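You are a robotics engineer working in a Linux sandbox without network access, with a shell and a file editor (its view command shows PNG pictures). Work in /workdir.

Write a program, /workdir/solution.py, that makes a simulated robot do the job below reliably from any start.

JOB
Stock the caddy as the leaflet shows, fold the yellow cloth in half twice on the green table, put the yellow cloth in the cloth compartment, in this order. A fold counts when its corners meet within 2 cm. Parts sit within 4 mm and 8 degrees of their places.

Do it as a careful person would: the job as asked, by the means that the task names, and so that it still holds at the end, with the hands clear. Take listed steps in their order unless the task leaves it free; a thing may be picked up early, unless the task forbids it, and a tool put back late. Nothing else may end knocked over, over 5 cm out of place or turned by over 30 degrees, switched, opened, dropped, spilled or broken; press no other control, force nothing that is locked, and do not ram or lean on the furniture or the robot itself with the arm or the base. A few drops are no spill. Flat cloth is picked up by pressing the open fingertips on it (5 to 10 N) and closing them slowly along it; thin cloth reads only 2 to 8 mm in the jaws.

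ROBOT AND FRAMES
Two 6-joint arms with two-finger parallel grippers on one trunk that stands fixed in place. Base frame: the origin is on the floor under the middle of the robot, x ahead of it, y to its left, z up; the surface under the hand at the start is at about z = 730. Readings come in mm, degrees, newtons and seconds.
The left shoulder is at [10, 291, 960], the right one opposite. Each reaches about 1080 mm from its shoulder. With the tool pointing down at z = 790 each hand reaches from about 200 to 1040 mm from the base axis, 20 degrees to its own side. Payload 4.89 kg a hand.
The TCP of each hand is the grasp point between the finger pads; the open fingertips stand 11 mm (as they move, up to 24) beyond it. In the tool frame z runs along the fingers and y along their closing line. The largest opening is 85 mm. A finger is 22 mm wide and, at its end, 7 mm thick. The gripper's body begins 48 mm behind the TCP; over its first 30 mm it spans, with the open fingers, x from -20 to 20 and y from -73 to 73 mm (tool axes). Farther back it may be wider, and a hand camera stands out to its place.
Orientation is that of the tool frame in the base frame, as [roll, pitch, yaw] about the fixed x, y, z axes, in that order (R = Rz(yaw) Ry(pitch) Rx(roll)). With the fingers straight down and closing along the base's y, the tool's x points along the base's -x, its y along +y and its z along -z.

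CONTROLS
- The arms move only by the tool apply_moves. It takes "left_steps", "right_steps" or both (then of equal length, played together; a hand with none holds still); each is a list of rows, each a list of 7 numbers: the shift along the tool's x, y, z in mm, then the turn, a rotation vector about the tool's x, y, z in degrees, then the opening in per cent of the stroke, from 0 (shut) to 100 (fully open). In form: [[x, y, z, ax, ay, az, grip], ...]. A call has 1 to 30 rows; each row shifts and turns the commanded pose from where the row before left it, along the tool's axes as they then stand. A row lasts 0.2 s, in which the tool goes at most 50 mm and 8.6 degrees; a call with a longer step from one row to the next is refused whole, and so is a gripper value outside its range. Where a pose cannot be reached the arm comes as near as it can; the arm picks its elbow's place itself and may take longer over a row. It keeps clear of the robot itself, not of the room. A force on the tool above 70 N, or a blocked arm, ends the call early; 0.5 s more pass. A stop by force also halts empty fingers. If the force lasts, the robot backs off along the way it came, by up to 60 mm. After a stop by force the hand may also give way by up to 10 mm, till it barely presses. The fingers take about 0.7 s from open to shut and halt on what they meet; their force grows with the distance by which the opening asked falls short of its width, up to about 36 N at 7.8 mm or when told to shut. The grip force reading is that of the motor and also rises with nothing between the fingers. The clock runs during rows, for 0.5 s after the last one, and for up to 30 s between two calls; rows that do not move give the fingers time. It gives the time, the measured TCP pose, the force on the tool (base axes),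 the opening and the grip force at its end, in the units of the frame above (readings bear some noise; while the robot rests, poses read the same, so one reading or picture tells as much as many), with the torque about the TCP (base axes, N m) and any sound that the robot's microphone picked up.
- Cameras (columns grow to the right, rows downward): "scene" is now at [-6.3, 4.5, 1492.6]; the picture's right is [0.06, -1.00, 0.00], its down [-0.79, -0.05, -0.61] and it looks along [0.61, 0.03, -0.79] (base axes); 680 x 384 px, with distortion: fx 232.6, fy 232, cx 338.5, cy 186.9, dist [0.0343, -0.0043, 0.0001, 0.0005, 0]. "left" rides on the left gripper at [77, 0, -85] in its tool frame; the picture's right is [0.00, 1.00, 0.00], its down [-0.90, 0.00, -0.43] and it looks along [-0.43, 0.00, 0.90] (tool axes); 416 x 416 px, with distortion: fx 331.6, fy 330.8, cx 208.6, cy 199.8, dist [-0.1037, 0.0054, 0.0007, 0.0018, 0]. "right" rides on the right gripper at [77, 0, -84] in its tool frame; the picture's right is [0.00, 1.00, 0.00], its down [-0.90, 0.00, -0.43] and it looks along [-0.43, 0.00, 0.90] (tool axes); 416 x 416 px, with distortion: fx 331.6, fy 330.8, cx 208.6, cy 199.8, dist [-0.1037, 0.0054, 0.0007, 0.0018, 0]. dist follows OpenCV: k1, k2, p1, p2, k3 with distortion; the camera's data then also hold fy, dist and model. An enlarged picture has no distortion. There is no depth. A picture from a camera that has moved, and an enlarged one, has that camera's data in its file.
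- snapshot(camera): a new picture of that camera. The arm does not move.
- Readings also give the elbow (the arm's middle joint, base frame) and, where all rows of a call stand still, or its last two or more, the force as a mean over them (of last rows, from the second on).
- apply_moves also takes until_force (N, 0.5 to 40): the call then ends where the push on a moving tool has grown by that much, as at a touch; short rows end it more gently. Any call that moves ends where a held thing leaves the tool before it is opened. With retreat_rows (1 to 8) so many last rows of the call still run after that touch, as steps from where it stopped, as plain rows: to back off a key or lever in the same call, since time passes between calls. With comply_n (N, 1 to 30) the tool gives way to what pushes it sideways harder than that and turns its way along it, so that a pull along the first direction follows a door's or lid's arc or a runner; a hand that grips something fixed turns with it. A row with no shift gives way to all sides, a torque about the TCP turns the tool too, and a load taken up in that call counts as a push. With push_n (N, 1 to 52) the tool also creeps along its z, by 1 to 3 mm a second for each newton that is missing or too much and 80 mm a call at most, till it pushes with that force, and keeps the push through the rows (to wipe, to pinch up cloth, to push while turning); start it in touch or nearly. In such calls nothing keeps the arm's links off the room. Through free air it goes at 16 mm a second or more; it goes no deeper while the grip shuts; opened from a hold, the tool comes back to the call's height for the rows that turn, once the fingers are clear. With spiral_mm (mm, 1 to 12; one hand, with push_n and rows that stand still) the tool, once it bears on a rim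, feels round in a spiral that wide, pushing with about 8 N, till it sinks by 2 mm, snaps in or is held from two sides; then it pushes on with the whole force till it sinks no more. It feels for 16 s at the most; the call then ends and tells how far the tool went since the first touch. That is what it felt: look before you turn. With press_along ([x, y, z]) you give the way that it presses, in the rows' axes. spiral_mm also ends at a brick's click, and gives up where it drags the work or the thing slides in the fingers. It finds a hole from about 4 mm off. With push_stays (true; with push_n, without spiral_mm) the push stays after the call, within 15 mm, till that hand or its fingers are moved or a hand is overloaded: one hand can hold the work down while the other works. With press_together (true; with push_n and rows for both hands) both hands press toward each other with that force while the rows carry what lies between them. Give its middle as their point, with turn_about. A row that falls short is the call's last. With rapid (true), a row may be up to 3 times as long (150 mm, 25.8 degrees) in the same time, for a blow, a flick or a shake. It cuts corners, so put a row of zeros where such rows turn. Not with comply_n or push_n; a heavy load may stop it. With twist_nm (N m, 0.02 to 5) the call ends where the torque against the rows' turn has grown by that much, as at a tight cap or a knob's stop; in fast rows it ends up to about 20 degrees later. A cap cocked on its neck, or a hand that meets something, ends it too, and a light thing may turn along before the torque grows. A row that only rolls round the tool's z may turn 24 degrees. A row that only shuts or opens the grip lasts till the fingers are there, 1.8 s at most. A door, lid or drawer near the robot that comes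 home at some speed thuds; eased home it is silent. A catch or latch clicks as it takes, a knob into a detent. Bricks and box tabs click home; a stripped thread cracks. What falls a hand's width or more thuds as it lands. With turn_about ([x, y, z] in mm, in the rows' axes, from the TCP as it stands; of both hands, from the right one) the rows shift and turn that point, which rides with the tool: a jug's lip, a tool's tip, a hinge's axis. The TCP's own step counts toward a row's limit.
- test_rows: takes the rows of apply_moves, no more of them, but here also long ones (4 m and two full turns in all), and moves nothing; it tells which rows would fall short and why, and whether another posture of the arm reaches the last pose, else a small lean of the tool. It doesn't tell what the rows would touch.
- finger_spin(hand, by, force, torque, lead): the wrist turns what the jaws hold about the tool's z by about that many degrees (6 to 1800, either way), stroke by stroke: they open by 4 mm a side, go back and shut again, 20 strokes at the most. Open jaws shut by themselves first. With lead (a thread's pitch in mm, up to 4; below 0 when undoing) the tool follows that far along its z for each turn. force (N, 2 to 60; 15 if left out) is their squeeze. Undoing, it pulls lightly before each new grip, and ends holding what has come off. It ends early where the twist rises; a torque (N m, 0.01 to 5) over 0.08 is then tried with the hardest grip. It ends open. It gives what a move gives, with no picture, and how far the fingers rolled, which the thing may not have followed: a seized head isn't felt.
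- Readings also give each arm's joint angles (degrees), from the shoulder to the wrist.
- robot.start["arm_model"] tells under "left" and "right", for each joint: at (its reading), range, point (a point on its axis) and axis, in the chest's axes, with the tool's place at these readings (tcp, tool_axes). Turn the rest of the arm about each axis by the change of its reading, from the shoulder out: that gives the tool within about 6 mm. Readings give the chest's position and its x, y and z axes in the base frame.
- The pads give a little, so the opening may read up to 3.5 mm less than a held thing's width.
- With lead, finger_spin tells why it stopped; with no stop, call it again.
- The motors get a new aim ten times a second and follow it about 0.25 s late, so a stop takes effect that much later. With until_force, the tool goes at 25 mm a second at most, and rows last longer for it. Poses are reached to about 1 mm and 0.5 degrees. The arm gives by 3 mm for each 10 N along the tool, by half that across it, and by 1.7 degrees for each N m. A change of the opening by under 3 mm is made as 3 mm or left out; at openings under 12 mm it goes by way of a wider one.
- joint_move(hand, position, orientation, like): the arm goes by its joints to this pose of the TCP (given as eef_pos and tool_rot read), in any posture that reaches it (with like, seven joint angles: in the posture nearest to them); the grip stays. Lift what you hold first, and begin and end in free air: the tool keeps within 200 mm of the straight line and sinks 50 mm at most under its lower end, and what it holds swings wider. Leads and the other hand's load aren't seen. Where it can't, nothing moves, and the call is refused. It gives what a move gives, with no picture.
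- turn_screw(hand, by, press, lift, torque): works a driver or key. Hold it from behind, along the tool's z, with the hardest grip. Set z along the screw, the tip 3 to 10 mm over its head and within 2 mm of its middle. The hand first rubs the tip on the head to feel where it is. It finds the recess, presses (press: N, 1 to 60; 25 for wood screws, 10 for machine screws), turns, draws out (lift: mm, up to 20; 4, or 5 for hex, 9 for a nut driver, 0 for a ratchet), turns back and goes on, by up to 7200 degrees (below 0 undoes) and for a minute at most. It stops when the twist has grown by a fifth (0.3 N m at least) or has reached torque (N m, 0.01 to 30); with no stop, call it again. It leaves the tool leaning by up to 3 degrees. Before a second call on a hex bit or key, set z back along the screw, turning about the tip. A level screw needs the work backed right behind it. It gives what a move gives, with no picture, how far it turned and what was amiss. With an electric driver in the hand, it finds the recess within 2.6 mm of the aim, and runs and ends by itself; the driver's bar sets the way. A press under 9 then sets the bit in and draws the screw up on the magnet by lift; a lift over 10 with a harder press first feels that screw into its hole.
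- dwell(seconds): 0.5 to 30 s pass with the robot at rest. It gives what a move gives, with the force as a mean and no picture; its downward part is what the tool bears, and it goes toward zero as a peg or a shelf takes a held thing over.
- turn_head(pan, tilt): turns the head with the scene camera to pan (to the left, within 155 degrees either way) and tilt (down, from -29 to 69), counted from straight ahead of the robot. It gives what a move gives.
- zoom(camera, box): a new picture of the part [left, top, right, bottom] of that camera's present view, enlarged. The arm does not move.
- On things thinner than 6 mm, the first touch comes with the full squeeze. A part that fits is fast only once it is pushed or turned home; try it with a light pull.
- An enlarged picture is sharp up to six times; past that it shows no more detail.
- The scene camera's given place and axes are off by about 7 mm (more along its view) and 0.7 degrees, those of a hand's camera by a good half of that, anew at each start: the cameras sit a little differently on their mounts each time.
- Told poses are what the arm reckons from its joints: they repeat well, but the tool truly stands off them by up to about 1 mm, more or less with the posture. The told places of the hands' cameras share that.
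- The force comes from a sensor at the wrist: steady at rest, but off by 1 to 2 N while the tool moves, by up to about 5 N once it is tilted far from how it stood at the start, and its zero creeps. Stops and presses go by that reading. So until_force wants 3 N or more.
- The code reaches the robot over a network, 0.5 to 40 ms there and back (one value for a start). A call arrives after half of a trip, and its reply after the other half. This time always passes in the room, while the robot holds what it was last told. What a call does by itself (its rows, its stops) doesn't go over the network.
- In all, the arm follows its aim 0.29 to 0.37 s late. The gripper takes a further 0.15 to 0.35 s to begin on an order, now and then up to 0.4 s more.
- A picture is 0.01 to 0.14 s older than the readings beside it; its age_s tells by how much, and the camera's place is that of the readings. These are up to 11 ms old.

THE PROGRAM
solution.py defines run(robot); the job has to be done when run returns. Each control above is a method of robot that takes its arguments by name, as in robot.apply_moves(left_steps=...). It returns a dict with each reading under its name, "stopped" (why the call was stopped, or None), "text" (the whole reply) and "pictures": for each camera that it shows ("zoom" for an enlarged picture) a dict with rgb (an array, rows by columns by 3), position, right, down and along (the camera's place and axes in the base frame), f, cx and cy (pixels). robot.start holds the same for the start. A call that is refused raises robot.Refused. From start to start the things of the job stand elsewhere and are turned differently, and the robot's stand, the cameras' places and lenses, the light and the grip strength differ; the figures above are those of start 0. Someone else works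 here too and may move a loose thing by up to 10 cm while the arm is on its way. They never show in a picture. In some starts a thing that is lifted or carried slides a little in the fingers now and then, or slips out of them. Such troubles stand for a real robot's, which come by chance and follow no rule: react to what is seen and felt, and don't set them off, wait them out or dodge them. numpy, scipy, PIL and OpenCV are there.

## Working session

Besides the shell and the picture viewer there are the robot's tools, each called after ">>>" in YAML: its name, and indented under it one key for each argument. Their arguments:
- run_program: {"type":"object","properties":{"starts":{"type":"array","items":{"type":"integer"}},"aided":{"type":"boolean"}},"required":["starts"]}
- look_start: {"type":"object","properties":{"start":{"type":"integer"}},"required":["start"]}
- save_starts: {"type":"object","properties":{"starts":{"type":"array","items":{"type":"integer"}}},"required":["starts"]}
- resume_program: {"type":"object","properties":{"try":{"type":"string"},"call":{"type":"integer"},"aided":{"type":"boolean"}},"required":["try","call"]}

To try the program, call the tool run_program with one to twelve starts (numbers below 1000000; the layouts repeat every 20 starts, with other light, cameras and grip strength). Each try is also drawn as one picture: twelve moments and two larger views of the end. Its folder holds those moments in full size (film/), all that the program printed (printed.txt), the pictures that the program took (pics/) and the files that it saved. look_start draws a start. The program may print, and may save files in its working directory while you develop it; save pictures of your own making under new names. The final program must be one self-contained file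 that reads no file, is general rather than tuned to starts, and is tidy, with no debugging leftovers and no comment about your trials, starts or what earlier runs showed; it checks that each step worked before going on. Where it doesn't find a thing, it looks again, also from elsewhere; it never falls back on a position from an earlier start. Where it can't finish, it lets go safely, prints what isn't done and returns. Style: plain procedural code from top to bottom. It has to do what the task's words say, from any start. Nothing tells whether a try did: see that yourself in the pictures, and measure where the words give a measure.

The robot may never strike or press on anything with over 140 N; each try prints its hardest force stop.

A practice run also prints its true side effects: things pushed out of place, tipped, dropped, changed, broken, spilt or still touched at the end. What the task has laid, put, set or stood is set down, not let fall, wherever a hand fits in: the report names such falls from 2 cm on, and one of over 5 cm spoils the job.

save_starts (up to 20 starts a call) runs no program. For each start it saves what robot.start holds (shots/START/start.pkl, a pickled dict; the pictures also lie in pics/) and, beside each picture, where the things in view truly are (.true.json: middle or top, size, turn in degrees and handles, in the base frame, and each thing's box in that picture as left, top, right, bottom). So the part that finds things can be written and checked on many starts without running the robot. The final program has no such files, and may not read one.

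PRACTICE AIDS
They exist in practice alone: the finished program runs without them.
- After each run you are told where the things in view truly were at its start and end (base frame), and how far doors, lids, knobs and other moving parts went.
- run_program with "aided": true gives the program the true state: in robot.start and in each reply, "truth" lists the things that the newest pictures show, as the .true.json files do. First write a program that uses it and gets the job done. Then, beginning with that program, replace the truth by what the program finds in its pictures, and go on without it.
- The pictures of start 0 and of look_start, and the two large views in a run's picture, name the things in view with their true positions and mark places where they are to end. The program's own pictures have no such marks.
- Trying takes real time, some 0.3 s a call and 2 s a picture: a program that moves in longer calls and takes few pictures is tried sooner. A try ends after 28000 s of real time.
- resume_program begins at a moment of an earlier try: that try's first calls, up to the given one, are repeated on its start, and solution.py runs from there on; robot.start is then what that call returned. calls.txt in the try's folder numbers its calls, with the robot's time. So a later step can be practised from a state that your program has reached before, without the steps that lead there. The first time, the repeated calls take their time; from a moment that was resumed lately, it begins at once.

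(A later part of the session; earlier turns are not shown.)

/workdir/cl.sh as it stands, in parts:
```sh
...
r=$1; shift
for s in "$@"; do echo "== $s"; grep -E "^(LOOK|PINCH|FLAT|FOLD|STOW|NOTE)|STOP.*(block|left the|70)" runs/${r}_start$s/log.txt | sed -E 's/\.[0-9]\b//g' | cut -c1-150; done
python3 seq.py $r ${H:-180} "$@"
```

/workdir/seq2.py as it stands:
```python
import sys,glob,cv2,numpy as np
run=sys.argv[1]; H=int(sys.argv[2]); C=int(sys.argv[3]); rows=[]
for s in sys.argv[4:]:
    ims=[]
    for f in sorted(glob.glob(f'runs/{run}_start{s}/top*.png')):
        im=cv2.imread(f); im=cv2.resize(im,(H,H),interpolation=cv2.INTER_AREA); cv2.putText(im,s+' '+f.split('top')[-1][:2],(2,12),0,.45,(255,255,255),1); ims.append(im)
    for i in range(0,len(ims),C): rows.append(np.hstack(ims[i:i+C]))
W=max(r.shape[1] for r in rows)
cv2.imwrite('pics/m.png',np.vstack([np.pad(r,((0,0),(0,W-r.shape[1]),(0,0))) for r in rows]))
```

>>> run_program:
  starts: [0,1,2,3,4,7,8,9,11,13,16,17]
  aided: true

```text
start 0: the program ran to its end; ended at 530 s after 222 calls; force stops 0; side effects: none; picture: runs/029_start0/film.png
truly, at the start (base frame, mm): contact spray can middle [747.0, -401.0, 778.0], turned 171.0 degrees; screen cleaner middle [442.0, -277.0, 775.0], turned 162.0 degrees; dusting brush middle [653.0, -380.0, 768.0], turned -91.0 degrees; solder dispenser middle [745.0, -260.0, 761.0], turned 87.0 degrees; heat paste middle [655.0, -486.0, 749.0], turned -60.0 degrees; orange tape roll middle [615.0, -293.0, 739.0], turned 176.0 degrees; fuse pack middle [599.0, -402.0, 745.0], turned 14.0 degrees; yellow cloth middle [707.0, 153.0, 746.0], its own corners [[601.0, 190.0, 735.0], [647.0, 145.0, 733.0], [738.0, 56.0, 731.0], [735.0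, 212.0, 755.0]], 32% lying open; green table top [748.0, 28.0, 730.0], turned -90.0 degrees; cloth compartment top [669.0, -140.0, 736.0], turned -90.0 degrees; grey caddy middle [603.0, -140.0, 744.0], turned -90.0 degrees; folded blue t-shirt middle [638.0, -752.0, 759.0], turned -89.0 degrees
truly, at the end (base frame, mm): contact spray can middle [747.0, -401.0, 778.0], turned 171.0 degrees; screen cleaner middle [442.0, -277.0, 775.0], turned 162.0 degrees; dusting brush middle [653.0, -380.0, 768.0], turned -91.0 degrees; solder dispenser middle [745.0, -260.0, 761.0], turned 87.0 degrees; heat paste middle [655.0, -486.0, 749.0], turned -60.0 degrees; orange tape roll middle [615.0, -293.0, 739.0], turned 176.0 degrees; fuse pack middle [599.0, -402.0, 745.0], turned 14.0 degrees; yellow cloth middle [665.0, -130.0, 753.0], its own corners [[615.0, -209.0, 737.0], [680.0, -115.0, 739.0], [671.0, -175.0, 737.0], [646.0, -178.0, 744.0]], 20% lying open; green table top [748.0, 28.0, 730.0], turned -90.0 degrees; cloth compartment top [669.0, -140.0, 736.0], turned -90.0 degrees; red drive module middle [458.0, 670.0, 741.0], turned -90.0 degrees; folded blue t-shirt middle [638.0, -752.0, 759.0], turned -89.0 degrees; green drive module middle [503.0, 670.0, 741.0], turned -90.0 degrees; blue drive module middle [548.0, 670.0, 741.0], turned -90.0 degrees; folded blue t-shirt middle [634.0, -762.0, 739.0], turned -91.0 degrees; grey caddy middle [603.0, -140.0, 744.0], turned -90.0 degrees

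start 1: the program ran to its end; ended at 532 s after 226 calls; force stops 0; side effects: none; picture: runs/029_start1/film.png
truly, at the start (base frame, mm): contact spray can middle [537.0, -349.0, 778.0], turned 21.0 degrees; screen cleaner middle [703.0, -366.0, 775.0], turned -22.0 degrees; dusting brush middle [649.0, -239.0, 768.0], turned 165.0 degrees; solder dispenser middle [774.0, -432.0, 761.0], turned 26.0 degrees; heat paste middle [706.0, -239.0, 749.0], turned 78.0 degrees; orange tape roll middle [632.0, -403.0, 739.0], turned -75.0 degrees; fuse pack middle [786.0, -234.0, 745.0], turned -59.0 degrees; yellow cloth middle [697.0, 168.0, 752.0], its own corners [[603.0, 175.0, 740.0], [665.0, 158.0, 730.0], [784.0, 118.0, 731.0], [667.0, 207.0, 732.0]], 20% lying open; green table top [798.0, 77.0, 730.0], turned -90.0 degrees; cloth compartment top [719.0, -90.0, 736.0], turned -90.0 degrees; grey caddy middle [653.0, -90.0, 744.0], turned -90.0 degrees
truly, at the end (base frame, mm): contact spray can middle [537.0, -349.0, 778.0], turned 21.0 degrees; screen cleaner middle [703.0, -366.0, 775.0], turned -22.0 degrees; dusting brush middle [649.0, -239.0, 768.0], turned 165.0 degrees; solder dispenser middle [774.0, -432.0, 761.0], turned 26.0 degrees; heat paste middle [706.0, -239.0, 749.0], turned 78.0 degrees; orange tape roll middle [632.0, -403.0, 739.0], turned -75.0 degrees; fuse pack middle [786.0, -234.0, 745.0], turned -59.0 degrees; yellow cloth middle [720.0, -73.0, 753.0], its own corners [[786.0, -125.0, 737.0], [750.0, -43.0, 759.0], [765.0, -64.0, 760.0], [739.0, -148.0, 736.0]], 21% lying open; green table top [798.0, 77.0, 730.0], turned -90.0 degrees; cloth compartment top [719.0, -90.0, 736.0], turned -90.0 degrees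; folded blue t-shirt middle [688.0, -702.0, 759.0], turned -89.0 degrees; folded blue t-shirt middle [684.0, -712.0, 739.0], turned -91.0 degrees; red drive module middle [508.0, 720.0, 741.0], turned -90.0 degrees; green drive module middle [553.0, 720.0, 741.0], turned -90.0 degrees; grey caddy middle [653.0, -90.0, 744.0], turned -90.0 degrees; blue drive module middle [598.0, 720.0, 741.0], turned -90.0 degrees

start 2: the program ran to its end; ended at 544 s after 225 calls; force stops 4, the hardest at 70 N; side effects: none; picture: runs/029_start2/film.png
truly, at the start (base frame, mm): contact spray can middle [638.0, -415.0, 778.0], turned 61.0 degrees; screen cleaner middle [759.0, -301.0, 775.0], turned -152.0 degrees; dusting brush middle [483.0, -220.0, 768.0], turned 94.0 degrees; solder dispenser middle [503.0, -321.0, 761.0], turned 51.0 degrees; heat paste middle [651.0, -254.0, 749.0], turned -109.0 degrees; orange tape roll middle [572.0, -276.0, 739.0], turned -106.0 degrees; fuse pack middle [518.0, -370.0, 745.0], turned 99.0 degrees; yellow cloth middle [614.0, 165.0, 753.0], its own corners [[528.0, 190.0, 737.0], [576.0, 127.0, 731.0], [685.0, 92.0, 731.0], [590.0, 226.0, 731.0]], 20% lying open; green table top [748.0, 77.0, 730.0], turned -90.0 degrees; cloth compartment top [669.0, -90.0, 736.0], turned -90.0 degrees; grey caddy middle [603.0, -90.0, 744.0], turned -90.0 degrees
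truly, at the end (base frame, mm): contact spray can middle [638.0, -415.0, 778.0], turned 61.0 degrees; screen cleaner middle [759.0, -301.0, 775.0], turned -152.0 degrees; dusting brush middle [483.0, -220.0, 768.0], turned 94.0 degrees; solder dispenser middle [503.0, -321.0, 761.0], turned 51.0 degrees; heat paste middle [651.0, -254.0, 749.0], turned -109.0 degrees; orange tape roll middle [572.0, -276.0, 739.0], turned -106.0 degrees; fuse pack middle [518.0, -370.0, 745.0], turned 99.0 degrees; yellow cloth middle [678.0, -97.0, 750.0], its own corners [[648.0, -178.0, 737.0], [616.0, -151.0, 737.0], [600.0, -142.0, 738.0], [615.0, -141.0, 749.0]], 22% lying open; green table top [748.0, 77.0, 730.0], turned -90.0 degrees; cloth compartment top [669.0, -90.0, 736.0], turned -90.0 degrees; folded blue t-shirt middle [638.0, -702.0, 759.0], turned -89.0 degrees; folded blue t-shirt middle [634.0, -712.0, 739.0], turned -91.0 degrees; red drive module middle [458.0, 720.0, 741.0], turned -90.0 degrees; green drive module middle [503.0, 720.0, 741.0], turned -90.0 degrees; blue drive module middle [548.0, 720.0, 741.0], turned -90.0 degrees; grey caddy middle [603.0, -90.0, 744.0], turned -90.0 degrees

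start 3: the program ran to its end; ended at 524 s after 214 calls; force stops 0; side effects: none; picture: runs/029_start3/film.png
truly, at the start (base frame, mm): contact spray can middle [926.0, -363.0, 778.0], turned 41.0 degrees; screen cleaner middle [646.0, -278.0, 775.0], turned -167.0 degrees; dusting brush middle [552.0, -340.0, 768.0], turned 93.0 degrees; solder dispenser middle [641.0, -413.0, 761.0], turned 41.0 degrees; heat paste middle [857.0, -160.0, 749.0], turned 9.0 degrees; orange tape roll middle [805.0, -426.0, 739.0], turned 127.0 degrees; fuse pack middle [724.0, -302.0, 745.0], turned -2.0 degrees; yellow cloth middle [696.0, 179.0, 746.0], its own corners [[607.0, 249.0, 735.0], [641.0, 184.0, 731.0], [723.0, 81.0, 731.0], [770.0, 237.0, 736.0]], 29% lying open; green table top [798.0, 77.0, 730.0], turned -90.0 degrees; cloth compartment top [719.0, -90.0, 736.0], turned -90.0 degrees; grey caddy middle [653.0, -90.0, 744.0], turned -90.0 degrees
truly, at the end (base frame, mm): contact spray can middle [926.0, -363.0, 778.0], turned 41.0 degrees; screen cleaner middle [646.0, -278.0, 775.0], turned -167.0 degrees; dusting brush middle [552.0, -340.0, 768.0], turned 93.0 degrees; solder dispenser middle [641.0, -413.0, 761.0], turned 41.0 degrees; heat paste middle [857.0, -160.0, 749.0], turned 9.0 degrees; orange tape roll middle [805.0, -426.0, 739.0], turned 127.0 degrees; fuse pack middle [724.0, -302.0, 745.0], turned -2.0 degrees; yellow cloth middle [716.0, -108.0, 751.0], its own corners [[743.0, -138.0, 754.0], [731.0, -115.0, 737.0], [639.0, -106.0, 737.0], [711.0, -132.0, 737.0]], 19% lying open; green table top [798.0, 77.0, 730.0], turned -90.0 degrees; cloth compartment top [719.0, -90.0, 736.0], turned -90.0 degrees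; folded blue t-shirt middle [688.0, -702.0, 759.0], turned -89.0 degrees; folded blue t-shirt middle [684.0, -712.0, 739.0], turned -91.0 degrees; red drive module middle [508.0, 720.0, 741.0], turned -90.0 degrees; green drive module middle [553.0, 720.0, 741.0], turned -90.0 degrees; grey caddy middle [653.0, -90.0, 744.0], turned -90.0 degrees; blue drive module middle [598.0, 720.0, 741.0], turned -90.0 degrees

start 4: the program ran to its end; ended at 564 s after 241 calls; force stops 0; side effects: none; picture: runs/029_start4/film.png
truly, at the start (base frame, mm): contact spray can middle [622.0, -284.0, 778.0], turned 38.0 degrees; screen cleaner middle [518.0, -470.0, 775.0], turned 66.0 degrees; dusting brush middle [764.0, -387.0, 768.0], turned 63.0 degrees; solder dispenser middle [619.0, -477.0, 761.0], turned -106.0 degrees; heat paste middle [634.0, -412.0, 749.0], turned -118.0 degrees; orange tape roll middle [701.0, -469.0, 739.0], turned 102.0 degrees; fuse pack middle [860.0, -151.0, 745.0], turned -73.0 degrees; yellow cloth middle [724.0, 212.0, 750.0], its own corners [[631.0, 226.0, 732.0], [696.0, 205.0, 731.0], [835.0, 177.0, 731.0], [705.0, 236.0, 737.0]], 22% lying open; green table top [798.0, 28.0, 730.0], turned -90.0 degrees; cloth compartment top [719.0, -140.0, 736.0], turned -90.0 degrees; grey caddy middle [653.0, -140.0, 744.0], turned -90.0 degrees
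truly, at the end (base frame, mm): contact spray can middle [622.0, -284.0, 778.0], turned 38.0 degrees; screen cleaner middle [518.0, -470.0, 775.0], turned 66.0 degrees; dusting brush middle [764.0, -387.0, 768.0], turned 63.0 degrees; solder dispenser middle [619.0, -477.0, 761.0], turned -106.0 degrees; heat paste middle [634.0, -412.0, 749.0], turned -118.0 degrees; orange tape roll middle [701.0, -469.0, 739.0], turned 102.0 degrees; fuse pack middle [860.0, -151.0, 745.0], turned -73.0 degrees; yellow cloth middle [718.0, -136.0, 749.0], its own corners [[765.0, -195.0, 742.0], [742.0, -193.0, 749.0], [768.0, -202.0, 742.0], [750.0, -168.0, 736.0]], 21% lying open; green table top [798.0, 28.0, 730.0], turned -90.0 degrees; cloth compartment top [719.0, -140.0, 736.0], turned -90.0 degrees; red drive module middle [508.0, 670.0, 741.0], turned -90.0 degrees; folded blue t-shirt middle [688.0, -752.0, 759.0], turned -89.0 degrees; green drive module middle [553.0, 670.0, 741.0], turned -90.0 degrees; folded blue t-shirt middle [684.0, -762.0, 739.0], turned -91.0 degrees; grey caddy middle [653.0, -140.0, 744.0], turned -90.0 degrees; neck board middle [543.0, 760.0, 742.0], turned -110.0 degrees

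start 7: the program ran to its end; ended at 502 s after 218 calls; force stops 2, the hardest at 70 N; side effects: none; picture: runs/029_start7/film.png
truly, at the start (base frame, mm): contact spray can middle [567.0, -401.0, 778.0], turned -62.0 degrees; screen cleaner middle [529.0, -324.0, 775.0], turned 109.0 degrees; dusting brush middle [681.0, -279.0, 768.0], turned 154.0 degrees; solder dispenser middle [510.0, -444.0, 761.0], turned 134.0 degrees; heat paste middle [743.0, -307.0, 749.0], turned 160.0 degrees; orange tape roll middle [792.0, -434.0, 739.0], turned -178.0 degrees; fuse pack middle [460.0, -281.0, 745.0], turned -52.0 degrees; yellow cloth middle [634.0, 149.0, 748.0], its own corners [[541.0, 184.0, 736.0], [581.0, 135.0, 731.0], [693.0, 65.0, 731.0], [655.0, 209.0, 741.0]], 24% lying open; green table top [748.0, 27.0, 730.0], turned -90.0 degrees; cloth compartment top [669.0, -140.0, 736.0], turned -90.0 degrees; grey caddy middle [603.0, -140.0, 744.0], turned -90.0 degrees
truly, at the end (base frame, mm): contact spray can middle [567.0, -401.0, 778.0], turned -62.0 degrees; screen cleaner middle [529.0, -324.0, 775.0], turned 109.0 degrees; dusting brush middle [681.0, -279.0, 768.0], turned 154.0 degrees; solder dispenser middle [510.0, -444.0, 761.0], turned 134.0 degrees; heat paste middle [743.0, -307.0, 749.0], turned 160.0 degrees; orange tape roll middle [792.0, -434.0, 739.0], turned -178.0 degrees; fuse pack middle [460.0, -281.0, 745.0], turned -52.0 degrees; yellow cloth middle [496.0, 186.0, 735.0], its own corners [[653.0, 124.0, 731.0], [510.0, 293.0, 731.0], [503.0, 265.0, 736.0], [460.0, 18.0, 731.0]], 61% lying open; green table top [748.0, 27.0, 730.0], turned -90.0 degrees; cloth compartment top [669.0, -140.0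, 736.0], turned -90.0 degrees; grey caddy middle [603.0, -140.0, 744.0], turned -90.0 degrees; red drive module middle [458.0, 670.0, 741.0], turned -90.0 degrees; green drive module middle [503.0, 670.0, 741.0], turned -90.0 degrees

start 8: the program ran to its end; ended at 615 s after 266 calls; force stops 3, the hardest at 70 N; side effects: none; picture: runs/029_start8/film.png
truly, at the start (base frame, mm): contact spray can middle [561.0, -504.0, 778.0], turned 82.0 degrees; screen cleaner middle [396.0, -411.0, 775.0], turned 97.0 degrees; dusting brush middle [550.0, -325.0, 768.0], turned -125.0 degrees; solder dispenser middle [424.0, -336.0, 761.0], turned 63.0 degrees; heat paste middle [495.0, -490.0, 749.0], turned -35.0 degrees; orange tape roll middle [657.0, -502.0, 739.0], turned -35.0 degrees; fuse pack middle [560.0, -431.0, 745.0], turned 2.0 degrees; yellow cloth middle [640.0, 64.0, 748.0], its own corners [[557.0, 124.0, 743.0], [580.0, 51.0, 730.0], [679.0, -16.0, 731.0], [782.0, 79.0, 731.0]], 31% lying open; green table top [698.0, -22.0, 730.0], turned -90.0 degrees; cloth compartment top [619.0, -190.0, 736.0], turned -90.0 degrees; grey caddy middle [553.0, -190.0, 744.0], turned -90.0 degrees; leaflet middle [898.0, -245.0, 863.0], turned -97.0 degrees; folded blue t-shirt middle [588.0, -802.0, 759.0], turned -89.0 degrees
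truly, at the end (base frame, mm): contact spray can middle [561.0, -504.0, 778.0], turned 82.0 degrees; screen cleaner middle [396.0, -411.0, 775.0], turned 97.0 degrees; dusting brush middle [550.0, -325.0, 768.0], turned -125.0 degrees; solder dispenser middle [424.0, -336.0, 761.0], turned 63.0 degrees; heat paste middle [495.0, -490.0, 749.0], turned -35.0 degrees; orange tape roll middle [657.0, -502.0, 739.0], turned -35.0 degrees; fuse pack middle [560.0, -431.0, 745.0], turned 2.0 degrees; yellow cloth middle [614.0, -209.0, 750.0], its own corners [[580.0, -265.0, 737.0], [539.0, -215.0, 750.0], [575.0, -247.0, 754.0], [589.0, -255.0, 747.0]], 22% lying open; green table top [698.0, -22.0, 730.0], turned -90.0 degrees; cloth compartment top [619.0, -190.0, 736.0], turned -90.0 degrees; green drive module middle [453.0, 620.0, 741.0], turned -90.0 degrees; red drive module middle [408.0, 620.0, 741.0], turned -90.0 degrees; blue drive module middle [498.0, 620.0, 741.0], turned -90.0 degrees; folded blue t-shirt middle [588.0, -802.0, 759.0], turned -89.0 degrees; neck board middle [443.0, 710.0, 742.0], turned -110.0 degrees; folded blue t-shirt middle [584.0, -812.0, 739.0], turned -91.0 degrees

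start 9: the program ran to its end; ended at 491 s after 219 calls; force stops 0; side effects: none; picture: runs/029_start9/film.png
truly, at the start (base frame, mm): contact spray can middle [797.0, -332.0, 778.0], turned -121.0 degrees; screen cleaner middle [781.0, -270.0, 775.0], turned -118.0 degrees; dusting brush middle [603.0, -290.0, 768.0], turned 37.0 degrees; solder dispenser middle [1018.0, -346.0, 761.0], turned 37.0 degrees; heat paste middle [694.0, -457.0, 749.0], turned 79.0 degrees; orange tape roll middle [696.0, -308.0, 739.0], turned -6.0 degrees; fuse pack middle [890.0, -423.0, 745.0], turned -59.0 degrees; yellow cloth middle [863.0, 164.0, 748.0], its own corners [[783.0, 220.0, 731.0], [806.0, 180.0, 731.0], [900.0, 71.0, 731.0], [879.0, 215.0, 740.0]], 25% lying open; green table top [898.0, 28.0, 730.0], turned -90.0 degrees; cloth compartment top [819.0, -140.0, 736.0], turned -90.0 degrees; grey caddy middle [753.0, -140.0, 744.0], turned -90.0 degrees; folded blue t-shirt middle [788.0, -752.0, 759.0], turned -89.0 degrees
truly, at the end (base frame, mm): contact spray can middle [797.0, -332.0, 778.0], turned -121.0 degrees; screen cleaner middle [781.0, -270.0, 775.0], turned -118.0 degrees; dusting brush middle [603.0, -290.0, 768.0], turned 37.0 degrees; solder dispenser middle [1018.0, -346.0, 761.0], turned 37.0 degrees; heat paste middle [694.0, -457.0, 749.0], turned 79.0 degrees; orange tape roll middle [696.0, -308.0, 739.0], turned -6.0 degrees; fuse pack middle [890.0, -423.0, 745.0], turned -59.0 degrees; yellow cloth middle [775.0, 162.0, 733.0], its own corners [[644.0, 21.0, 735.0], [887.0, 37.0, 731.0], [889.0, 301.0, 731.0], [642.0, 297.0, 731.0]], 90% lying open; green table top [898.0, 28.0, 730.0], turned -90.0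 degrees; cloth compartment top [819.0, -140.0, 736.0], turned -90.0 degrees; leaflet middle [1074.0, -53.0, 863.0], turned -83.0 degrees; grey caddy middle [753.0, -140.0, 744.0], turned -90.0 degrees

start 11: the program ran to its end; ended at 543 s after 252 calls; force stops 11, the hardest at 70 N; side effects: none; picture: runs/029_start11/film.png
truly, at the start (base frame, mm): contact spray can middle [720.0, -187.0, 778.0], turned 178.0 degrees; screen cleaner middle [635.0, -388.0, 775.0], turned -154.0 degrees; dusting brush middle [791.0, -225.0, 768.0], turned 110.0 degrees; solder dispenser middle [547.0, -234.0, 761.0], turned 74.0 degrees; heat paste middle [492.0, -269.0, 749.0], turned -49.0 degrees; orange tape roll middle [490.0, -379.0, 739.0], turned 105.0 degrees; fuse pack middle [658.0, -212.0, 745.0], turned -158.0 degrees; yellow cloth middle [625.0, 322.0, 746.0], its own corners [[528.0, 359.0, 733.0], [579.0, 323.0, 731.0], [692.0, 241.0, 731.0], [642.0, 381.0, 734.0]], 24% lying open; green table top [698.0, 127.0, 730.0], turned -90.0 degrees; cloth compartment top [619.0, -40.0, 736.0], turned -90.0 degrees; grey caddy middle [553.0, -40.0, 744.0], turned -90.0 degrees; leaflet middle [843.0, 78.0, 863.0], turned -91.0 degrees
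truly, at the end (base frame, mm): contact spray can middle [720.0, -187.0, 778.0], turned 178.0 degrees; screen cleaner middle [635.0, -388.0, 775.0], turned -154.0 degrees; dusting brush middle [791.0, -225.0, 768.0], turned 110.0 degrees; solder dispenser middle [547.0, -234.0, 761.0], turned 74.0 degrees; heat paste middle [492.0, -269.0, 749.0], turned -49.0 degrees; orange tape roll middle [490.0, -379.0, 739.0], turned 105.0 degrees; fuse pack middle [658.0, -212.0, 745.0], turned -158.0 degrees; yellow cloth middle [623.0, -41.0, 747.0], its own corners [[531.0, -44.0, 754.0], [604.0, -117.0, 752.0], [556.0, -87.0, 737.0], [572.0, -93.0, 763.0]], 26% lying open; green table top [698.0, 127.0, 730.0], turned -90.0 degrees; cloth compartment top [619.0, -40.0, 736.0], turned -90.0 degrees; folded blue t-shirt middle [588.0, -652.0, 759.0], turned -89.0 degrees; folded blue t-shirt middle [584.0, -662.0, 739.0], turned -91.0 degrees; grey caddy middle [553.0, -40.0, 744.0], turned -90.0 degrees; red drive module middle [408.0, 770.0, 741.0], turned -90.0 degrees; green drive module middle [453.0, 770.0, 741.0], turned -90.0 degrees; blue drive module middle [498.0, 770.0, 741.0], turned -90.0 degrees

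start 13: the program ran to its end; ended at 484 s after 214 calls; force stops 0; side effects: none; picture: runs/029_start13/film.png
truly, at the start (base frame, mm): contact spray can middle [788.0, -204.0, 778.0], turned -46.0 degrees; screen cleaner middle [734.0, -298.0, 775.0], turned 81.0 degrees; dusting brush middle [797.0, -120.0, 768.0], turned -13.0 degrees; solder dispenser middle [937.0, -167.0, 761.0], turned -3.0 degrees; heat paste middle [873.0, -221.0, 749.0], turned -175.0 degrees; orange tape roll middle [875.0, -129.0, 739.0], turned 7.0 degrees; fuse pack middle [593.0, -260.0, 745.0], turned -180.0 degrees; yellow cloth middle [821.0, 394.0, 751.0], its own corners [[732.0, 382.0, 735.0], [785.0, 374.0, 730.0], [914.0, 369.0, 731.0], [783.0, 452.0, 731.0]], 20% lying open; green table top [898.0, 177.0, 730.0], turned -90.0 degrees; cloth compartment top [819.0, 10.0, 736.0], turned -90.0 degrees; grey caddy middle [753.0, 10.0, 744.0], turned -90.0 degrees; folded blue t-shirt middle [788.0, -602.0, 759.0], turned -89.0 degrees; folded blue t-shirt middle [784.0, -612.0, 739.0], turned -91.0 degrees
truly, at the end (base frame, mm): contact spray can middle [788.0, -204.0, 778.0], turned -46.0 degrees; screen cleaner middle [734.0, -298.0, 775.0], turned 81.0 degrees; dusting brush middle [797.0, -120.0, 768.0], turned -13.0 degrees; solder dispenser middle [937.0, -167.0, 761.0], turned -3.0 degrees; heat paste middle [873.0, -221.0, 749.0], turned -175.0 degrees; orange tape roll middle [875.0, -129.0, 739.0], turned 7.0 degrees; fuse pack middle [593.0, -260.0, 745.0], turned -180.0 degrees; yellow cloth middle [816.0, 2.0, 752.0], its own corners [[874.0, -48.0, 742.0], [827.0, -49.0, 746.0], [831.0, -86.0, 751.0], [840.0, -46.0,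 749.0]], 18% lying open; green table top [898.0, 177.0, 730.0], turned -90.0 degrees; cloth compartment top [819.0, 10.0, 736.0], turned -90.0 degrees; folded blue t-shirt middle [788.0, -602.0, 759.0], turned -89.0 degrees; folded blue t-shirt middle [784.0, -612.0, 739.0], turned -91.0 degrees; grey caddy middle [753.0, 10.0, 744.0], turned -90.0 degrees

start 16: the program ran to its end; ended at 551 s after 222 calls; force stops 0; side effects: none; picture: runs/029_start16/film.png
truly, at the start (base frame, mm): contact spray can middle [569.0, -203.0, 778.0], turned -150.0 degrees; screen cleaner middle [559.0, -261.0, 775.0], turned -2.0 degrees; dusting brush middle [873.0, -204.0, 768.0], turned 80.0 degrees; solder dispenser middle [504.0, -191.0, 761.0], turned 170.0 degrees; heat paste middle [803.0, -336.0, 749.0], turned -118.0 degrees; orange tape roll middle [643.0, -309.0, 739.0], turned 94.0 degrees; fuse pack middle [788.0, -257.0, 745.0], turned 124.0 degrees; yellow cloth middle [742.0, 244.0, 747.0], its own corners [[661.0, 299.0, 731.0], [683.0, 232.0, 731.0], [812.0, 161.0, 731.0], [759.0, 279.0, 742.0]], 24% lying open; green table top [798.0, 127.0, 730.0], turned -90.0 degrees; cloth compartment top [719.0, -40.0, 736.0], turned -90.0 degrees; grey caddy middle [653.0, -40.0, 744.0], turned -90.0 degrees
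truly, at the end (base frame, mm): contact spray can middle [569.0, -203.0, 778.0], turned -150.0 degrees; screen cleaner middle [559.0, -261.0, 775.0], turned -2.0 degrees; dusting brush middle [873.0, -204.0, 768.0], turned 80.0 degrees; solder dispenser middle [504.0, -191.0, 761.0], turned 170.0 degrees; heat paste middle [803.0, -336.0, 749.0], turned -118.0 degrees; orange tape roll middle [643.0, -309.0, 739.0], turned 94.0 degrees; fuse pack middle [788.0, -257.0, 745.0], turned 124.0 degrees; yellow cloth middle [716.0, -46.0, 748.0], its own corners [[767.0, -96.0, 738.0], [701.0, -94.0, 741.0], [756.0, -103.0, 738.0], [779.0, -100.0, 737.0]], 19% lying open; green table top [798.0, 127.0, 730.0], turned -90.0 degrees; cloth compartment top [719.0, -40.0, 736.0], turned -90.0 degrees; folded blue t-shirt middle [688.0, -652.0, 759.0], turned -89.0 degrees; folded blue t-shirt middle [684.0, -662.0, 739.0], turned -91.0 degrees; grey caddy middle [653.0, -40.0, 744.0], turned -90.0 degrees; red drive module middle [508.0, 770.0, 741.0], turned -90.0 degrees; green drive module middle [553.0, 770.0, 741.0], turned -90.0 degrees

start 17: the program ran to its end; ended at 489 s after 252 calls; force stops 0; side effects: none; picture: runs/029_start17/film.png
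truly, at the start (base frame, mm): contact spray can middle [803.0, -142.0, 778.0], turned 37.0 degrees; screen cleaner middle [788.0, -304.0, 775.0], turned 10.0 degrees; dusting brush middle [809.0, -204.0, 768.0], turned 106.0 degrees; solder dispenser middle [971.0, -89.0, 761.0], turned -59.0 degrees; heat paste middle [929.0, -225.0, 749.0], turned -16.0 degrees; orange tape roll middle [712.0, -179.0, 739.0], turned -96.0 degrees; fuse pack middle [627.0, -226.0, 745.0], turned 150.0 degrees; yellow cloth middle [784.0, 297.0, 750.0], its own corners [[689.0, 281.0, 739.0], [750.0, 279.0, 731.0], [889.0, 261.0, 731.0], [728.0, 325.0, 731.0]], 21% lying open; green table top [898.0, 177.0, 730.0], turned -90.0 degrees; cloth compartment top [819.0, 10.0, 736.0], turned -90.0 degrees; grey caddy middle [753.0, 10.0, 744.0], turned -90.0 degrees
truly, at the end (base frame, mm): contact spray can middle [803.0, -142.0, 778.0], turned 37.0 degrees; screen cleaner middle [788.0, -304.0, 775.0], turned 10.0 degrees; dusting brush middle [809.0, -204.0, 768.0], turned 106.0 degrees; solder dispenser middle [971.0, -89.0, 761.0], turned -59.0 degrees; heat paste middle [929.0, -225.0, 749.0], turned -16.0 degrees; orange tape roll middle [712.0, -179.0, 739.0], turned -96.0 degrees; fuse pack middle [627.0, -226.0, 745.0], turned 150.0 degrees; yellow cloth middle [765.0, 302.0, 735.0], its own corners [[633.0, 231.0, 731.0], [858.0, 177.0, 755.0], [908.0, 405.0, 731.0], [700.0, 385.0, 731.0]], 72% lying open; green table top [898.0, 177.0, 730.0], turned -90.0 degrees; cloth compartment top [819.0, 10.0, 736.0], turned -90.0 degrees; grey caddy middle [753.0, 10.0, 744.0], turned -90.0 degrees; leaflet middle [1127.0, -79.0, 863.0], turned -91.0 degrees
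```

```bash
cd /workdir; for s in 0 1 2 3 4 7 8 9 11 13 16 17; do echo "== $s"; grep -E "^(FLAT|FOLD|STOW)" runs/029_start$s/log.txt | sed -E 's/\.[0-9]\b//g' | cut -c1-60; grep -E "STOP.*(block|70)" runs/029_start$s/log.txt | awk '{print $4}' | tr '\n' ' '; done; python3 seq2.py 029 110 16 0 1 2 3 4 7
```

```text
== 0
FLAT 339 (271 273 257 260 373 377) [4 6 8 9]
FOLD1 369 (2 274 4 271 273 272)
FOLD2 68 403 (1 25 4 22 25 22) ((6 -10 4) (5 -10 4) (-7 10 -
FOLD3 edge 445 (115 77 43 93 54 89) ((60 -3 0) (-40 51 0) (6
FOLD3 corner 485 (157 80 74 10 78 154) ((59 -8 2) (-98 4 2) 
STOW middle 525 (114 61 26 44 66 72) ((-38 -40 -2) (27 54 0)
== 1
FLAT 352 (258 257 261 256 384 346) [3 13 4 11]
FOLD1 383 (20 258 12 271 278 251)
FOLD2 52 410 (66 34 81 68 40 77) ((30 -14 3) (-16 33 -3) (16
FOLD3 edge 448 (132 63 54 113 71 63) ((77 -5 -2) (-50 31 -2)
FOLD3 corner 486 (101 39 149 66 104 131) ((38 27 -9) (-51 -1
STOW middle 527 (92 26 91 52 68 108) ((26 -30 -11) (-10 52 1
== 2
FLAT 353 (269 274 267 268 385 377) [2 3 3 7]
FOLD1 378 (3 276 18 272 278 270)
FOLD2 68 412 (2 23 24 25 25 24) ((-8 6 -6) (-6 4 -6) (14 -5 
FOLD3 middle 451 (15 23 22 27 30 29) ((-8 -8 -10) (-4 7 -10)
FOLD3 edge 491 (44 12 21 51 51 16) ((-6 -35 -3) (1 8 -3) (12
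STOW corner 539 (42 18 19 51 60 16) ((28 -25 -3) (-4 2 -3) (
press:1206 press:1206 press:1206 press:1206 == 3
FLAT 340 (274 266 272 243 385 361) [10 4 7 0.64]
FOLD1 372 (271 21 276 28 289 258)
FOLD2 52 405 (46 43 17 21 12 47) ((12 -9 -2) (-32 0 -8) (10 
FOLD3 corner 442 (58 80 16 20 25 78) ((5 2 0) (-52 13 -6) (2
FOLD3 middle 482 (74 82 59 23 63 90) ((15 21 9) (-57 7 -3) (
STOW edge 519 (31 92 77 37 110 26) ((37 -15 13) (25 8 -4) (-
== 4
FLAT 382 (260 229 266 265 366 355) [16 7 4 8]
FOLD1 413 (261 43 272 13 270 263)
FOLD2 52 452 (23 53 24 17 40 32) ((11 -8 -2) (-1 -25 8) (-9 
FOLD3 edge 488 (24 52 35 26 38 26) ((14 -6 -2) (-2 -21 9) (0
FOLD3 corner 522 (31 29 35 30 8 38) ((7 8 -4) (1 -22 2) (13 
STOW middle 560 (24 28 39 31 8 29) ((9 -6 0) (-14 -4 7) (12 
== 7
press:1206 press:1206 == 8
FLAT 452 (263 246 277 264 378 364) [9 10 10 0.82]
FOLD1 478 (275 19 277 10 286 266)
FOLD2 68 507 (4 16 25 16 13 13) ((3 1 2) (0 2 4) (9 -7 -6) (
FOLD3 middle 537 (5 18 32 19 15 15) ((4 -2 0) (-1 -2 1) (10 
FOLD3 edge 571 (1 14 41 31 15 31) ((-3 6 0) (-2 6 0) (10 13 
STOW corner 610 (66 48 18 17 25 64) ((9 -20 -10) (-32 30 3) 
press:1206 press:1206 press:1206 == 9
== 11
FLAT 364 (256 262 257 250 388 335) [15 2 18 0.25]
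FOLD1 391 (260 48 265 44 303 220)
FOLD2 52 423 (53 44 30 22 35 32) ((24 0 6) (-27 14 0) (-1 -2
FOLD3 middle 457 (60 24 40 24 45 46) ((26 14 -1) (-26 -14 -1
FOLD3 edge 494 (56 12 40 22 48 45) ((25 16 0) (-19 -19 2) (-
STOW corner 539 (103 59 31 65 53 41) ((-35 41 2) (38 -32 0) 
press:1206 press:1206 press:1206 slide_fingers:1223 slide_fingers:1223 slide_fingers:1223 press:1206 press:1206 press:1206 press:1206 slide_fingers:1223 == 13
FLAT 296 (273 268 267 270 381 381) [4 3 5 6]
FOLD1 330 (273 6 275 6 278 270)
FOLD2 68 362 (28 27 17 5 21 27) ((0 10 6) (-14 -12 -4) (12 -
FOLD3 edge 398 (54 51 54 42 89 13) ((-13 43 4) (-13 -11 -2) 
FOLD3 corner 441 (42 51 53 23 72 20) ((-10 30 2) (-16 -10 -1
STOW middle 479 (47 38 41 35 58 14) ((31 9 -5) (-16 8 -1) (-
== 16
FLAT 352 (257 264 272 274 378 376) [7 5 4 5]
FOLD1 391 (267 20 275 4 271 270)
FOLD2 68 421 (13 4 12 6 10 15) ((4 4 1) (-6 -3 -3) (-4 -2 0)
FOLD3 corner 462 (16 15 12 2 12 17) ((5 2 3) (-4 -8 -6) (-7 
FOLD3 middle 504 (38 35 12 6 8 45) ((7 6 2) (-18 -23 -2) (0 
STOW edge 547 (66 56 23 13 13 78) ((16 2 0) (-50 4 2) (5 -5 
== 17
```

View /workdir/pics/m.png

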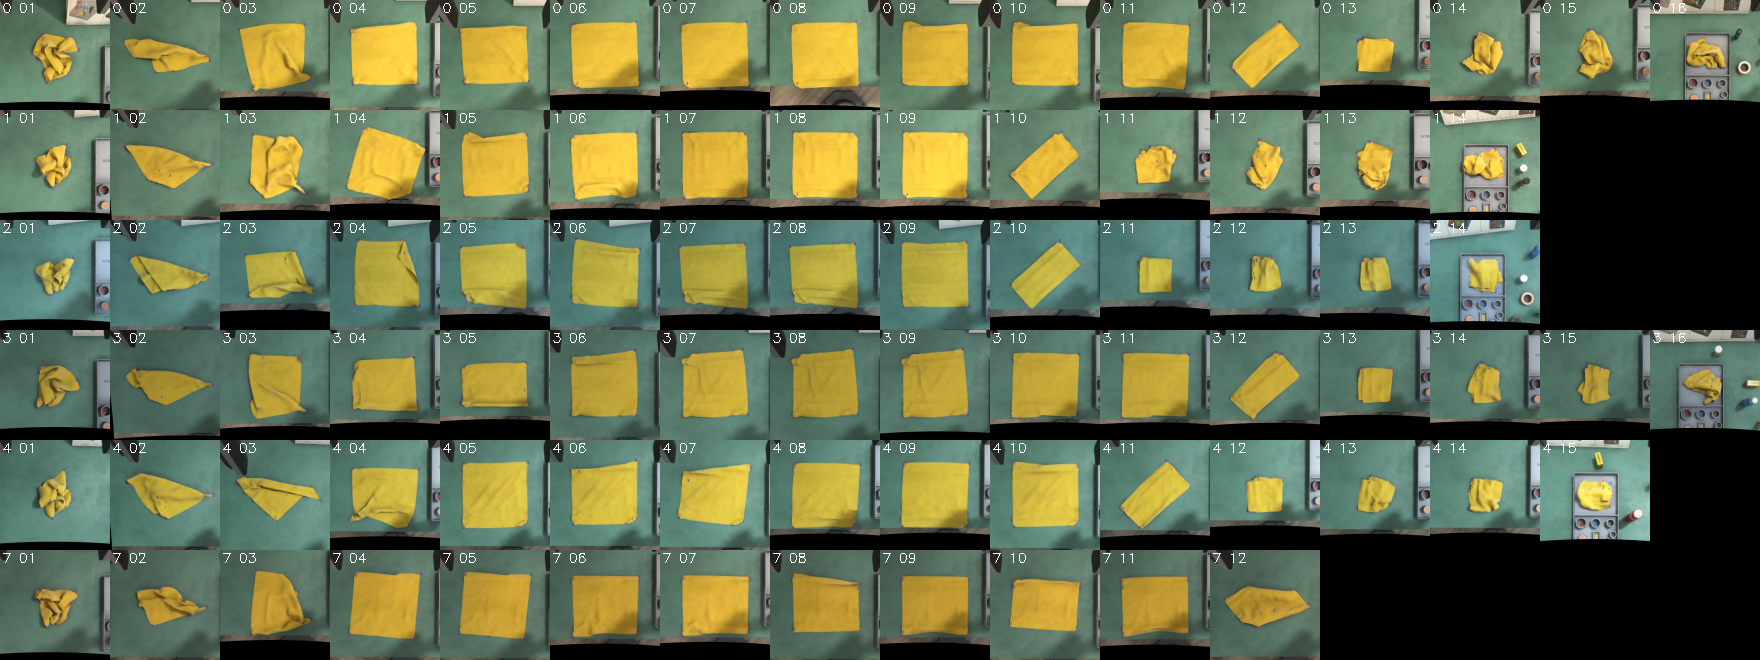

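```bash
cd /workdir; grep -E -B3 -A1 "STOP.*70" runs/029_start11/log.txt | grep -v TEXT | cut -c1-190 | head -36; echo; grep -E -B3 -A1 "STOP.*70" runs/029_start7/log.txt runs/029_start2/log.txt -h | grep -v TEXT | cut -c1-190 | head -16
```

```text
#51 100.2 appl unpinch:1272 (l [425.9 372.0 757.9] F [-0.60 0.00 -0.20] w 12.6 gf 0) (r [425.1 155.4 757.3] F [0.30 -0.20 -0.20] w 11.8 gf 0)
#52 101.2 appl press:1206 (l [425.0 371.0 755.5] F [-1.5 -0.70 2.0] w 12.6 gf 1) (r [425.7 155.4 754.3] F [0.20 -0.20 0.30] w 11.8 gf 0)
#53 102.2 appl press:1206 (l [425.0 370.6 756.4] F [0.00 0.10 2.3] w 12.6 gf 0) (r [425.6 155.3 754.2] F [0.40 1.10 2.2] w 11.8 gf 0)
#54 103.7 appl press:1206 (l [426.5 370.8 755.8] F [-0.50 -0.30 0.90] w 12.9 gf 0) (r [425.5 155.2 754.2] F [-0.20 -0.40 1.7] w 11.8 gf 0) STOP 2 (left hand): the force on the tool passed it
#55 104.7 appl press:1206 (l [426.9 371.0 757.5] F [1.30 0.70 1.00] w 11.8 gf 1) (r [425.7 154.9 754.4] F [0.60 -0.20 -0.30] w 11.8 gf 0) STOP 2 (left hand): the force on the tool passed its
#56 105.7 appl press:1206 (l [427.5 370.8 755.3] F [1.20 -0.10 5.3] w 11.8 gf 0) (r [426.9 154.8 754.2] F [-0.40 -1.20 2.4] w 11.8 gf 0) STOP 2 (left hand): the force on the tool passed its 
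--
#73 135.8 appl press:1206 (l [371.3 347.1 753.2] F [0.80 -0.40 1.6] w 44.4 gf 2)
#74 141.2 appl slide_fingers:1223 (l [371.5 346.4 755.0] F [-7.5 -1.00 29.3] w 0.00 gf 28) STOP 9 (left hand): the force on the tool passed its limit at 70 N (th
--
#80 156.1 appl press:1206 (l [389.5 374.0 753.1] F [0.70 -0.70 7.5] w 43.7 gf 3) (r [411.7 152.1 752.0] F [-0.50 -2.0 6.2] w 42.5 gf 0)
#81 157.8 appl slide_fingers:1223 (l [391.2 374.1 755.4] F [-3.4 -1.20 18.8] w 9.2 gf 0) (r [411.1 154.4 754.3] F [-1.6 -2.0 5.2] w 10.0 gf 0) STOP 5 (left hand): the force on the tool passe
--
#104 200.2 appl press:1206 (l [407.9 364.8 754.6] F [-1.20 0.10 6.6] w 42.5 gf 1) (r [615.8 325.5 755.1] F [-0.70 -2.0 6.5] w 42.5 gf 1)
#105 201.6 appl slide_fingers:1223 (l [411.9 364.6 756.1] F [-1.40 0.80 8.7] w 10.4 gf 2) (r [615.0 325.7 757.5] F [0.00 -0.20 0.70] w 10.7 gf 0) STOP 5 (left hand): the force on the tool pa
--
#137 273.0 appl press:1206 (l [425.3 393.5 756.2] F [0.20 0.50 1.10] w 11.8 gf 0) (r [425.8 131.7 754.3] F [-1.8 -3.2 8.5] w 11.5 gf 0)
#138 274.0 appl press:1206 (l [426.6 393.6 756.3] F [-0.50 -0.30 1.5] w 11.5 gf 0) (r [425.4 131.6 754.3] F [-2.0 -1.8 5.4] w 11.8 gf 0) STOP 2 (left hand): the force on the tool passed its 
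#139 274.9 appl press:1206 (l [426.6 393.8 757.4] F [0.70 -0.20 0.20] w 11.5 gf 0) (r [425.7 131.4 754.4] F [0.40 -0.10 -0.10] w 11.5 gf 0) STOP 2 (left hand): the force on the tool passed i
#140 276.0 appl press:1206 (l [426.5 393.7 757.2] F [-0.70 -0.20 1.5] w 11.5 gf 1) (r [426.8 131.9 754.0] F [-0.10 0.60 1.8] w 11.5 gf 0) STOP 3 (left hand): the force on the tool passed its
--
#182 356.2 appl press:1206 (l [426.0 382.2 756.4] F [1.40 0.20 2.3] w 11.8 gf 0) (r [426.1 143.1 755.5] F [-0.70 -1.10 7.0] w 11.8 gf 0)
#183 357.4 appl press:1206 (l [427.5 382.4 755.9] F [1.30 0.70 1.00] w 12.6 gf 0) (r [426.3 143.5 755.8] F [0.10 0.10 1.7] w 11.8 gf 0) STOP 2 (left hand): the force on the tool passed its l
--
#189 371.5 appl press:1206 (l [481.7 382.1 753.1] F [-1.40 -0.20 9.2] w 44.4 gf 1) (r [515.4 143.7 753.0] F [-1.5 -1.9 8.6] w 44.4 gf 1)
#190 377.3 appl slide_fingers:1223 (l [482.1 382.0 755.5] F [-0.30 0.30 1.6] w 2.2 gf 6) (r [516.1 144.6 755.5] F [-0.40 -0.90 0.10] w 2.2 gf 6) STOP 8 (left hand): the force on the tool pas

#96 226.8 appl unpinch:1272 (l [476.5 279.6 758.0] F [-0.80 0.70 0.40] w 12.0 gf 0) (r [476.3 43.2 757.7] F [-0.20 0.40 0.50] w 12.4 gf 0)
#97 227.8 appl press:1206 (l [475.6 280.0 755.7] F [-0.20 -0.30 2.5] w 12.0 gf 0) (r [475.7 43.8 755.9] F [-0.10 -1.30 5.4] w 12.0 gf 0)
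#98 228.9 appl press:1206 (l [475.1 279.9 756.1] F [-1.00 0.20 1.10] w 12.0 gf 0) (r [475.7 43.8 755.8] F [0.60 -1.5 6.4] w 12.0 gf 0)
#99 230.4 appl press:1206 (l [476.9 280.4 755.7] F [-1.00 -0.10 3.3] w 12.4 gf 0) (r [475.7 43.7 756.2] F [-0.30 -0.10 0.50] w 12.0 gf 0) STOP 2 (left hand): the force on the tool passed its
--
#188 434.1 appl press:1206 (l [474.0 283.1 755.8] F [-1.00 -0.10 1.00] w 12.0 gf 1) (r [476.1 40.7 755.8] F [-0.90 -1.30 5.4] w 12.0 gf 0)
#189 435.1 appl press:1206 (l [474.6 283.2 756.3] F [0.20 -0.50 1.5] w 12.0 gf 1) (r [475.9 40.7 756.1] F [0.30 0.50 1.00] w 12.0 gf 0) STOP 2 (left hand): the force on the tool passed its l
--
#46 96.3 appl carry_cloth:1266 (l [775.8 328.2 1034.5] F [-0.20 -0.80 0.10] w 2.0 gf 34) (r [772.9 90.5 1032.7] F [-0.20 0.80 0.10] w 2.7 gf 5)
#47 100.4 appl carry_cloth:1266 (l [475.6 331.3 760.4] F [-2.7 0.40 9.8] w 2.0 gf 34) (r [475.4 93.8 758.8] F [-0.30 1.40 -0.20] w 2.7 gf 5)
#48 103.8 appl unpinch:1272 (l [475.5 330.7 762.5] F [-0.40 0.70 -0.20] w 11.9 gf 0) (r [475.3 93.6 758.7] F [-0.80 0.20 -0.10] w 11.6 gf 0)
#49 105.0 appl press:1206 (l [476.7 330.7 757.1] F [-0.40 0.90 2.8] w 11.9 gf 1) (r [474.8 93.4 754.3] F [-1.6 0.40 1.7] w 11.6 gf 0) STOP 2 (left hand): the force on the tool passed its lim
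#50 106.1 appl press:1206 (l [475.5 330.5 756.8] F [-0.30 1.8 4.1] w 11.6 gf 0) (r [475.6 94.0 754.0] F [-0.90 -1.30 3.1] w 11.6 gf 0)
#51 107.3 appl press:1206 (l [476.5 330.4 757.1] F [-0.40 0.80 1.6] w 11.9 gf 0) (r [475.5 94.0 754.1] F [-0.70 0.10 0.00] w 11.6 gf 0) STOP 2 (left hand): the force on the tool passed its l
#52 108.9 appl press:1206 (l [475.9 330.2 756.8] F [-2.5 0.30 5.5] w 11.9 gf 0) (r [475.8 94.2 754.1] F [-0.50 0.10 0.20] w 11.6 gf 0) STOP 2 (left hand): the force on the tool passed its li
#53 110.5 appl press:1206 (l [475.8 330.3 756.9] F [-1.40 0.40 3.6] w 11.9 gf 0) (r [476.9 94.2 754.4] F [-1.7 -1.7 4.2] w 11.6 gf 0) STOP 2 (left hand): the force on the tool passed its lim
```

```bash
cd /workdir; for s in 0 2 3 4; do echo "== $s"; grep -E "^(LOOK|HANG|NOTE edge)" runs/029_start$s/log.txt | sed -E 's/\.[0-9]+\b//g; s/ x \(.*//; s/sides \[[^]]*\] //' | awk '/^HANG/{printf " %s%s",$2,substr($0,index($0,"drop")+4); next} /^NOTE/{printf "\n %s %s%s:",$3,$4,$5; next} {printf " => %s %s", $2, substr($0,index($0,"miss"),22)}' | cut -c1-200; echo; done
```

```text
== 0
 => 1 miss [110 100 101 72]  => 2 miss [73 45 53 73] gap
 -1 (tiptip): - (-15 185 244 -11) B (-15 186 238 -11) D (-16 194 245 -11) => 3 miss [15 21 11 18] gap
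 1 (ridgeridge): - (220 27 26 216) A (215 27 26 215) C (219 27 27 218) => 4 miss [13 7 17 13] gaps => 5 miss [15 16 13 19] gap
 -1 (ridgeridge): - (14 215 212 28) D (12 214 213 28) B (11 209 210 28) => 6 miss [2 5 4 14] gaps ( => 7 miss [3 5 4 14] gaps ( => 8 miss [3 6 4 14] gaps (
 1 (ridgeridge): - (219 26 2 203) A (216 27 1 204) B (214 27 1 203) => 9 miss [8 7 3 13] gaps ( => 10 miss [8 6 5 14] gaps (
 -1 (tipridge): - (-4 213 211 -17) C (3 211 209 -18) B (2 207 209 -18) => 11 miss [4 6 8 9] gaps (2 => 12 miss [49 54 54 51] gap => 13 miss [102 99 102 96] g => 14 miss [111 111 92 93] g => 15 miss [1

== 2
 => 1 miss [136 102 107 108] => 2 miss [78 44 59 100] ga
 -1 (tiptip): - (178 55 -18 6) D (179 54 -19 -14) B (174 52 -20 106) => 3 miss [28 65 47 57] gap
 1 (ridgetip): - (3 217 217 7) A (4 218 219 7) B (8 215 219 7) => 4 miss [0 36 13 19] gaps
 -1 (ridgeridge): - (210 10 20 199) C (209 10 21 202) B (205 10 20 204) => 5 miss [3 27 12 33] gaps
 1 (ridgetip): - (22 215 217 23) D (23 217 217 24) C (23 218 218 23) => 6 miss [5 13 3 15] gaps 
 -1 (ridgeridge): - (214 20 20 209) B (210 18 20 211) D (213 16 20 211) => 7 miss [0 13 7 25] gaps  => 8 miss [1 13 9 24] gaps 
 1 (ridgeridge): - (25 218 219 13) A (25 216 215 13) C (25 219 218 14) => 9 miss [2 3 3 7] gaps (2 => 10 miss [49 52 52 50] gap => 11 miss [98 98 100 98] ga => 12 miss [112 124 103 107] => 13 miss [10

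== 3
 => 1 miss [106 110 99 73] g => 2 miss [89 20 69 69] gap
 -1 (tiptip): - (-10 199 223 37) A (-11 198 225 38) C (-11 200 225 38) => 3 miss [22 42 34 35] gap
 -1 (tiptip): - (203 160 56 36) D (204 160 56 36) B (202 159 56 34) => 4 miss [23 29 40 30] gap
 -1 (ridgeridge): - (167 134 2 63) A (161 134 2 60) B (157 135 2 59) => 5 miss [32 37 46 39] gap
 1 (tipridge): - (23 -6 227 209) C (24 -6 231 212) B (24 -7 228 209) => 6 miss [12 4 14 5] gaps  => 7 miss [11 9 17 5] gaps  => 8 miss [11 6 17 5] gaps  => 9 miss [11 6 18 5] gaps 
 -1 (ridgeridge): - (223 212 10 28) D (222 212 9 28) C (222 214 0 28) => 10 miss [11 4 7 0] gaps ( => 11 miss [10 4 7 0] gaps ( => 12 miss [49 55 50 48] gap => 13 miss [102 96 102 101]  => 14 miss [10

== 4
 => 1 miss [126 86 123 96] g => 2 miss [97 14 65 76] gap
 1 (tiptip): - (44 154 -18 157) A (43 155 -19 159) B (42 155 -18 161) => 3 miss [71 44 53 94] gap
 -1 (tipridge): - (-13 37 210 187) C (-13 36 210 186) B (-14 36 206 184) => 4 miss [34 20 22 12] gap
 1 (ridgeridge): - (229 197 16 15) D (230 199 16 15) C (233 208 16 15) => 5 miss [21 0 9 5] gaps (
 1 (ridgeridge): - (218 200 16 27) B (213 199 19 26) D (218 202 19 26) => 6 miss [31 -0 19 12] gap
 1 (ridgeridge): - (187 197 25 38) A (184 198 26 40) C (186 205 24 42) => 7 miss [37 -0 34 15] gap
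 -1 (ridgetip): - (18 -1 211 212) D (18 -2 211 213) B (18 -3 210 205) => 8 miss [19 1 11 2] gaps  => 9 miss [11 0 9 3] gaps (
 1 (ridgeridge): - (218 206 24 11) A (215 204 23 12) B (213 201 23 7) => 10 miss [16 7 4 8] gaps ( => 11 miss [47 51 51 51] gap => 12 miss [99 96 101 97] ga => 13 miss [123 103 109 100] => 14 miss [11
```

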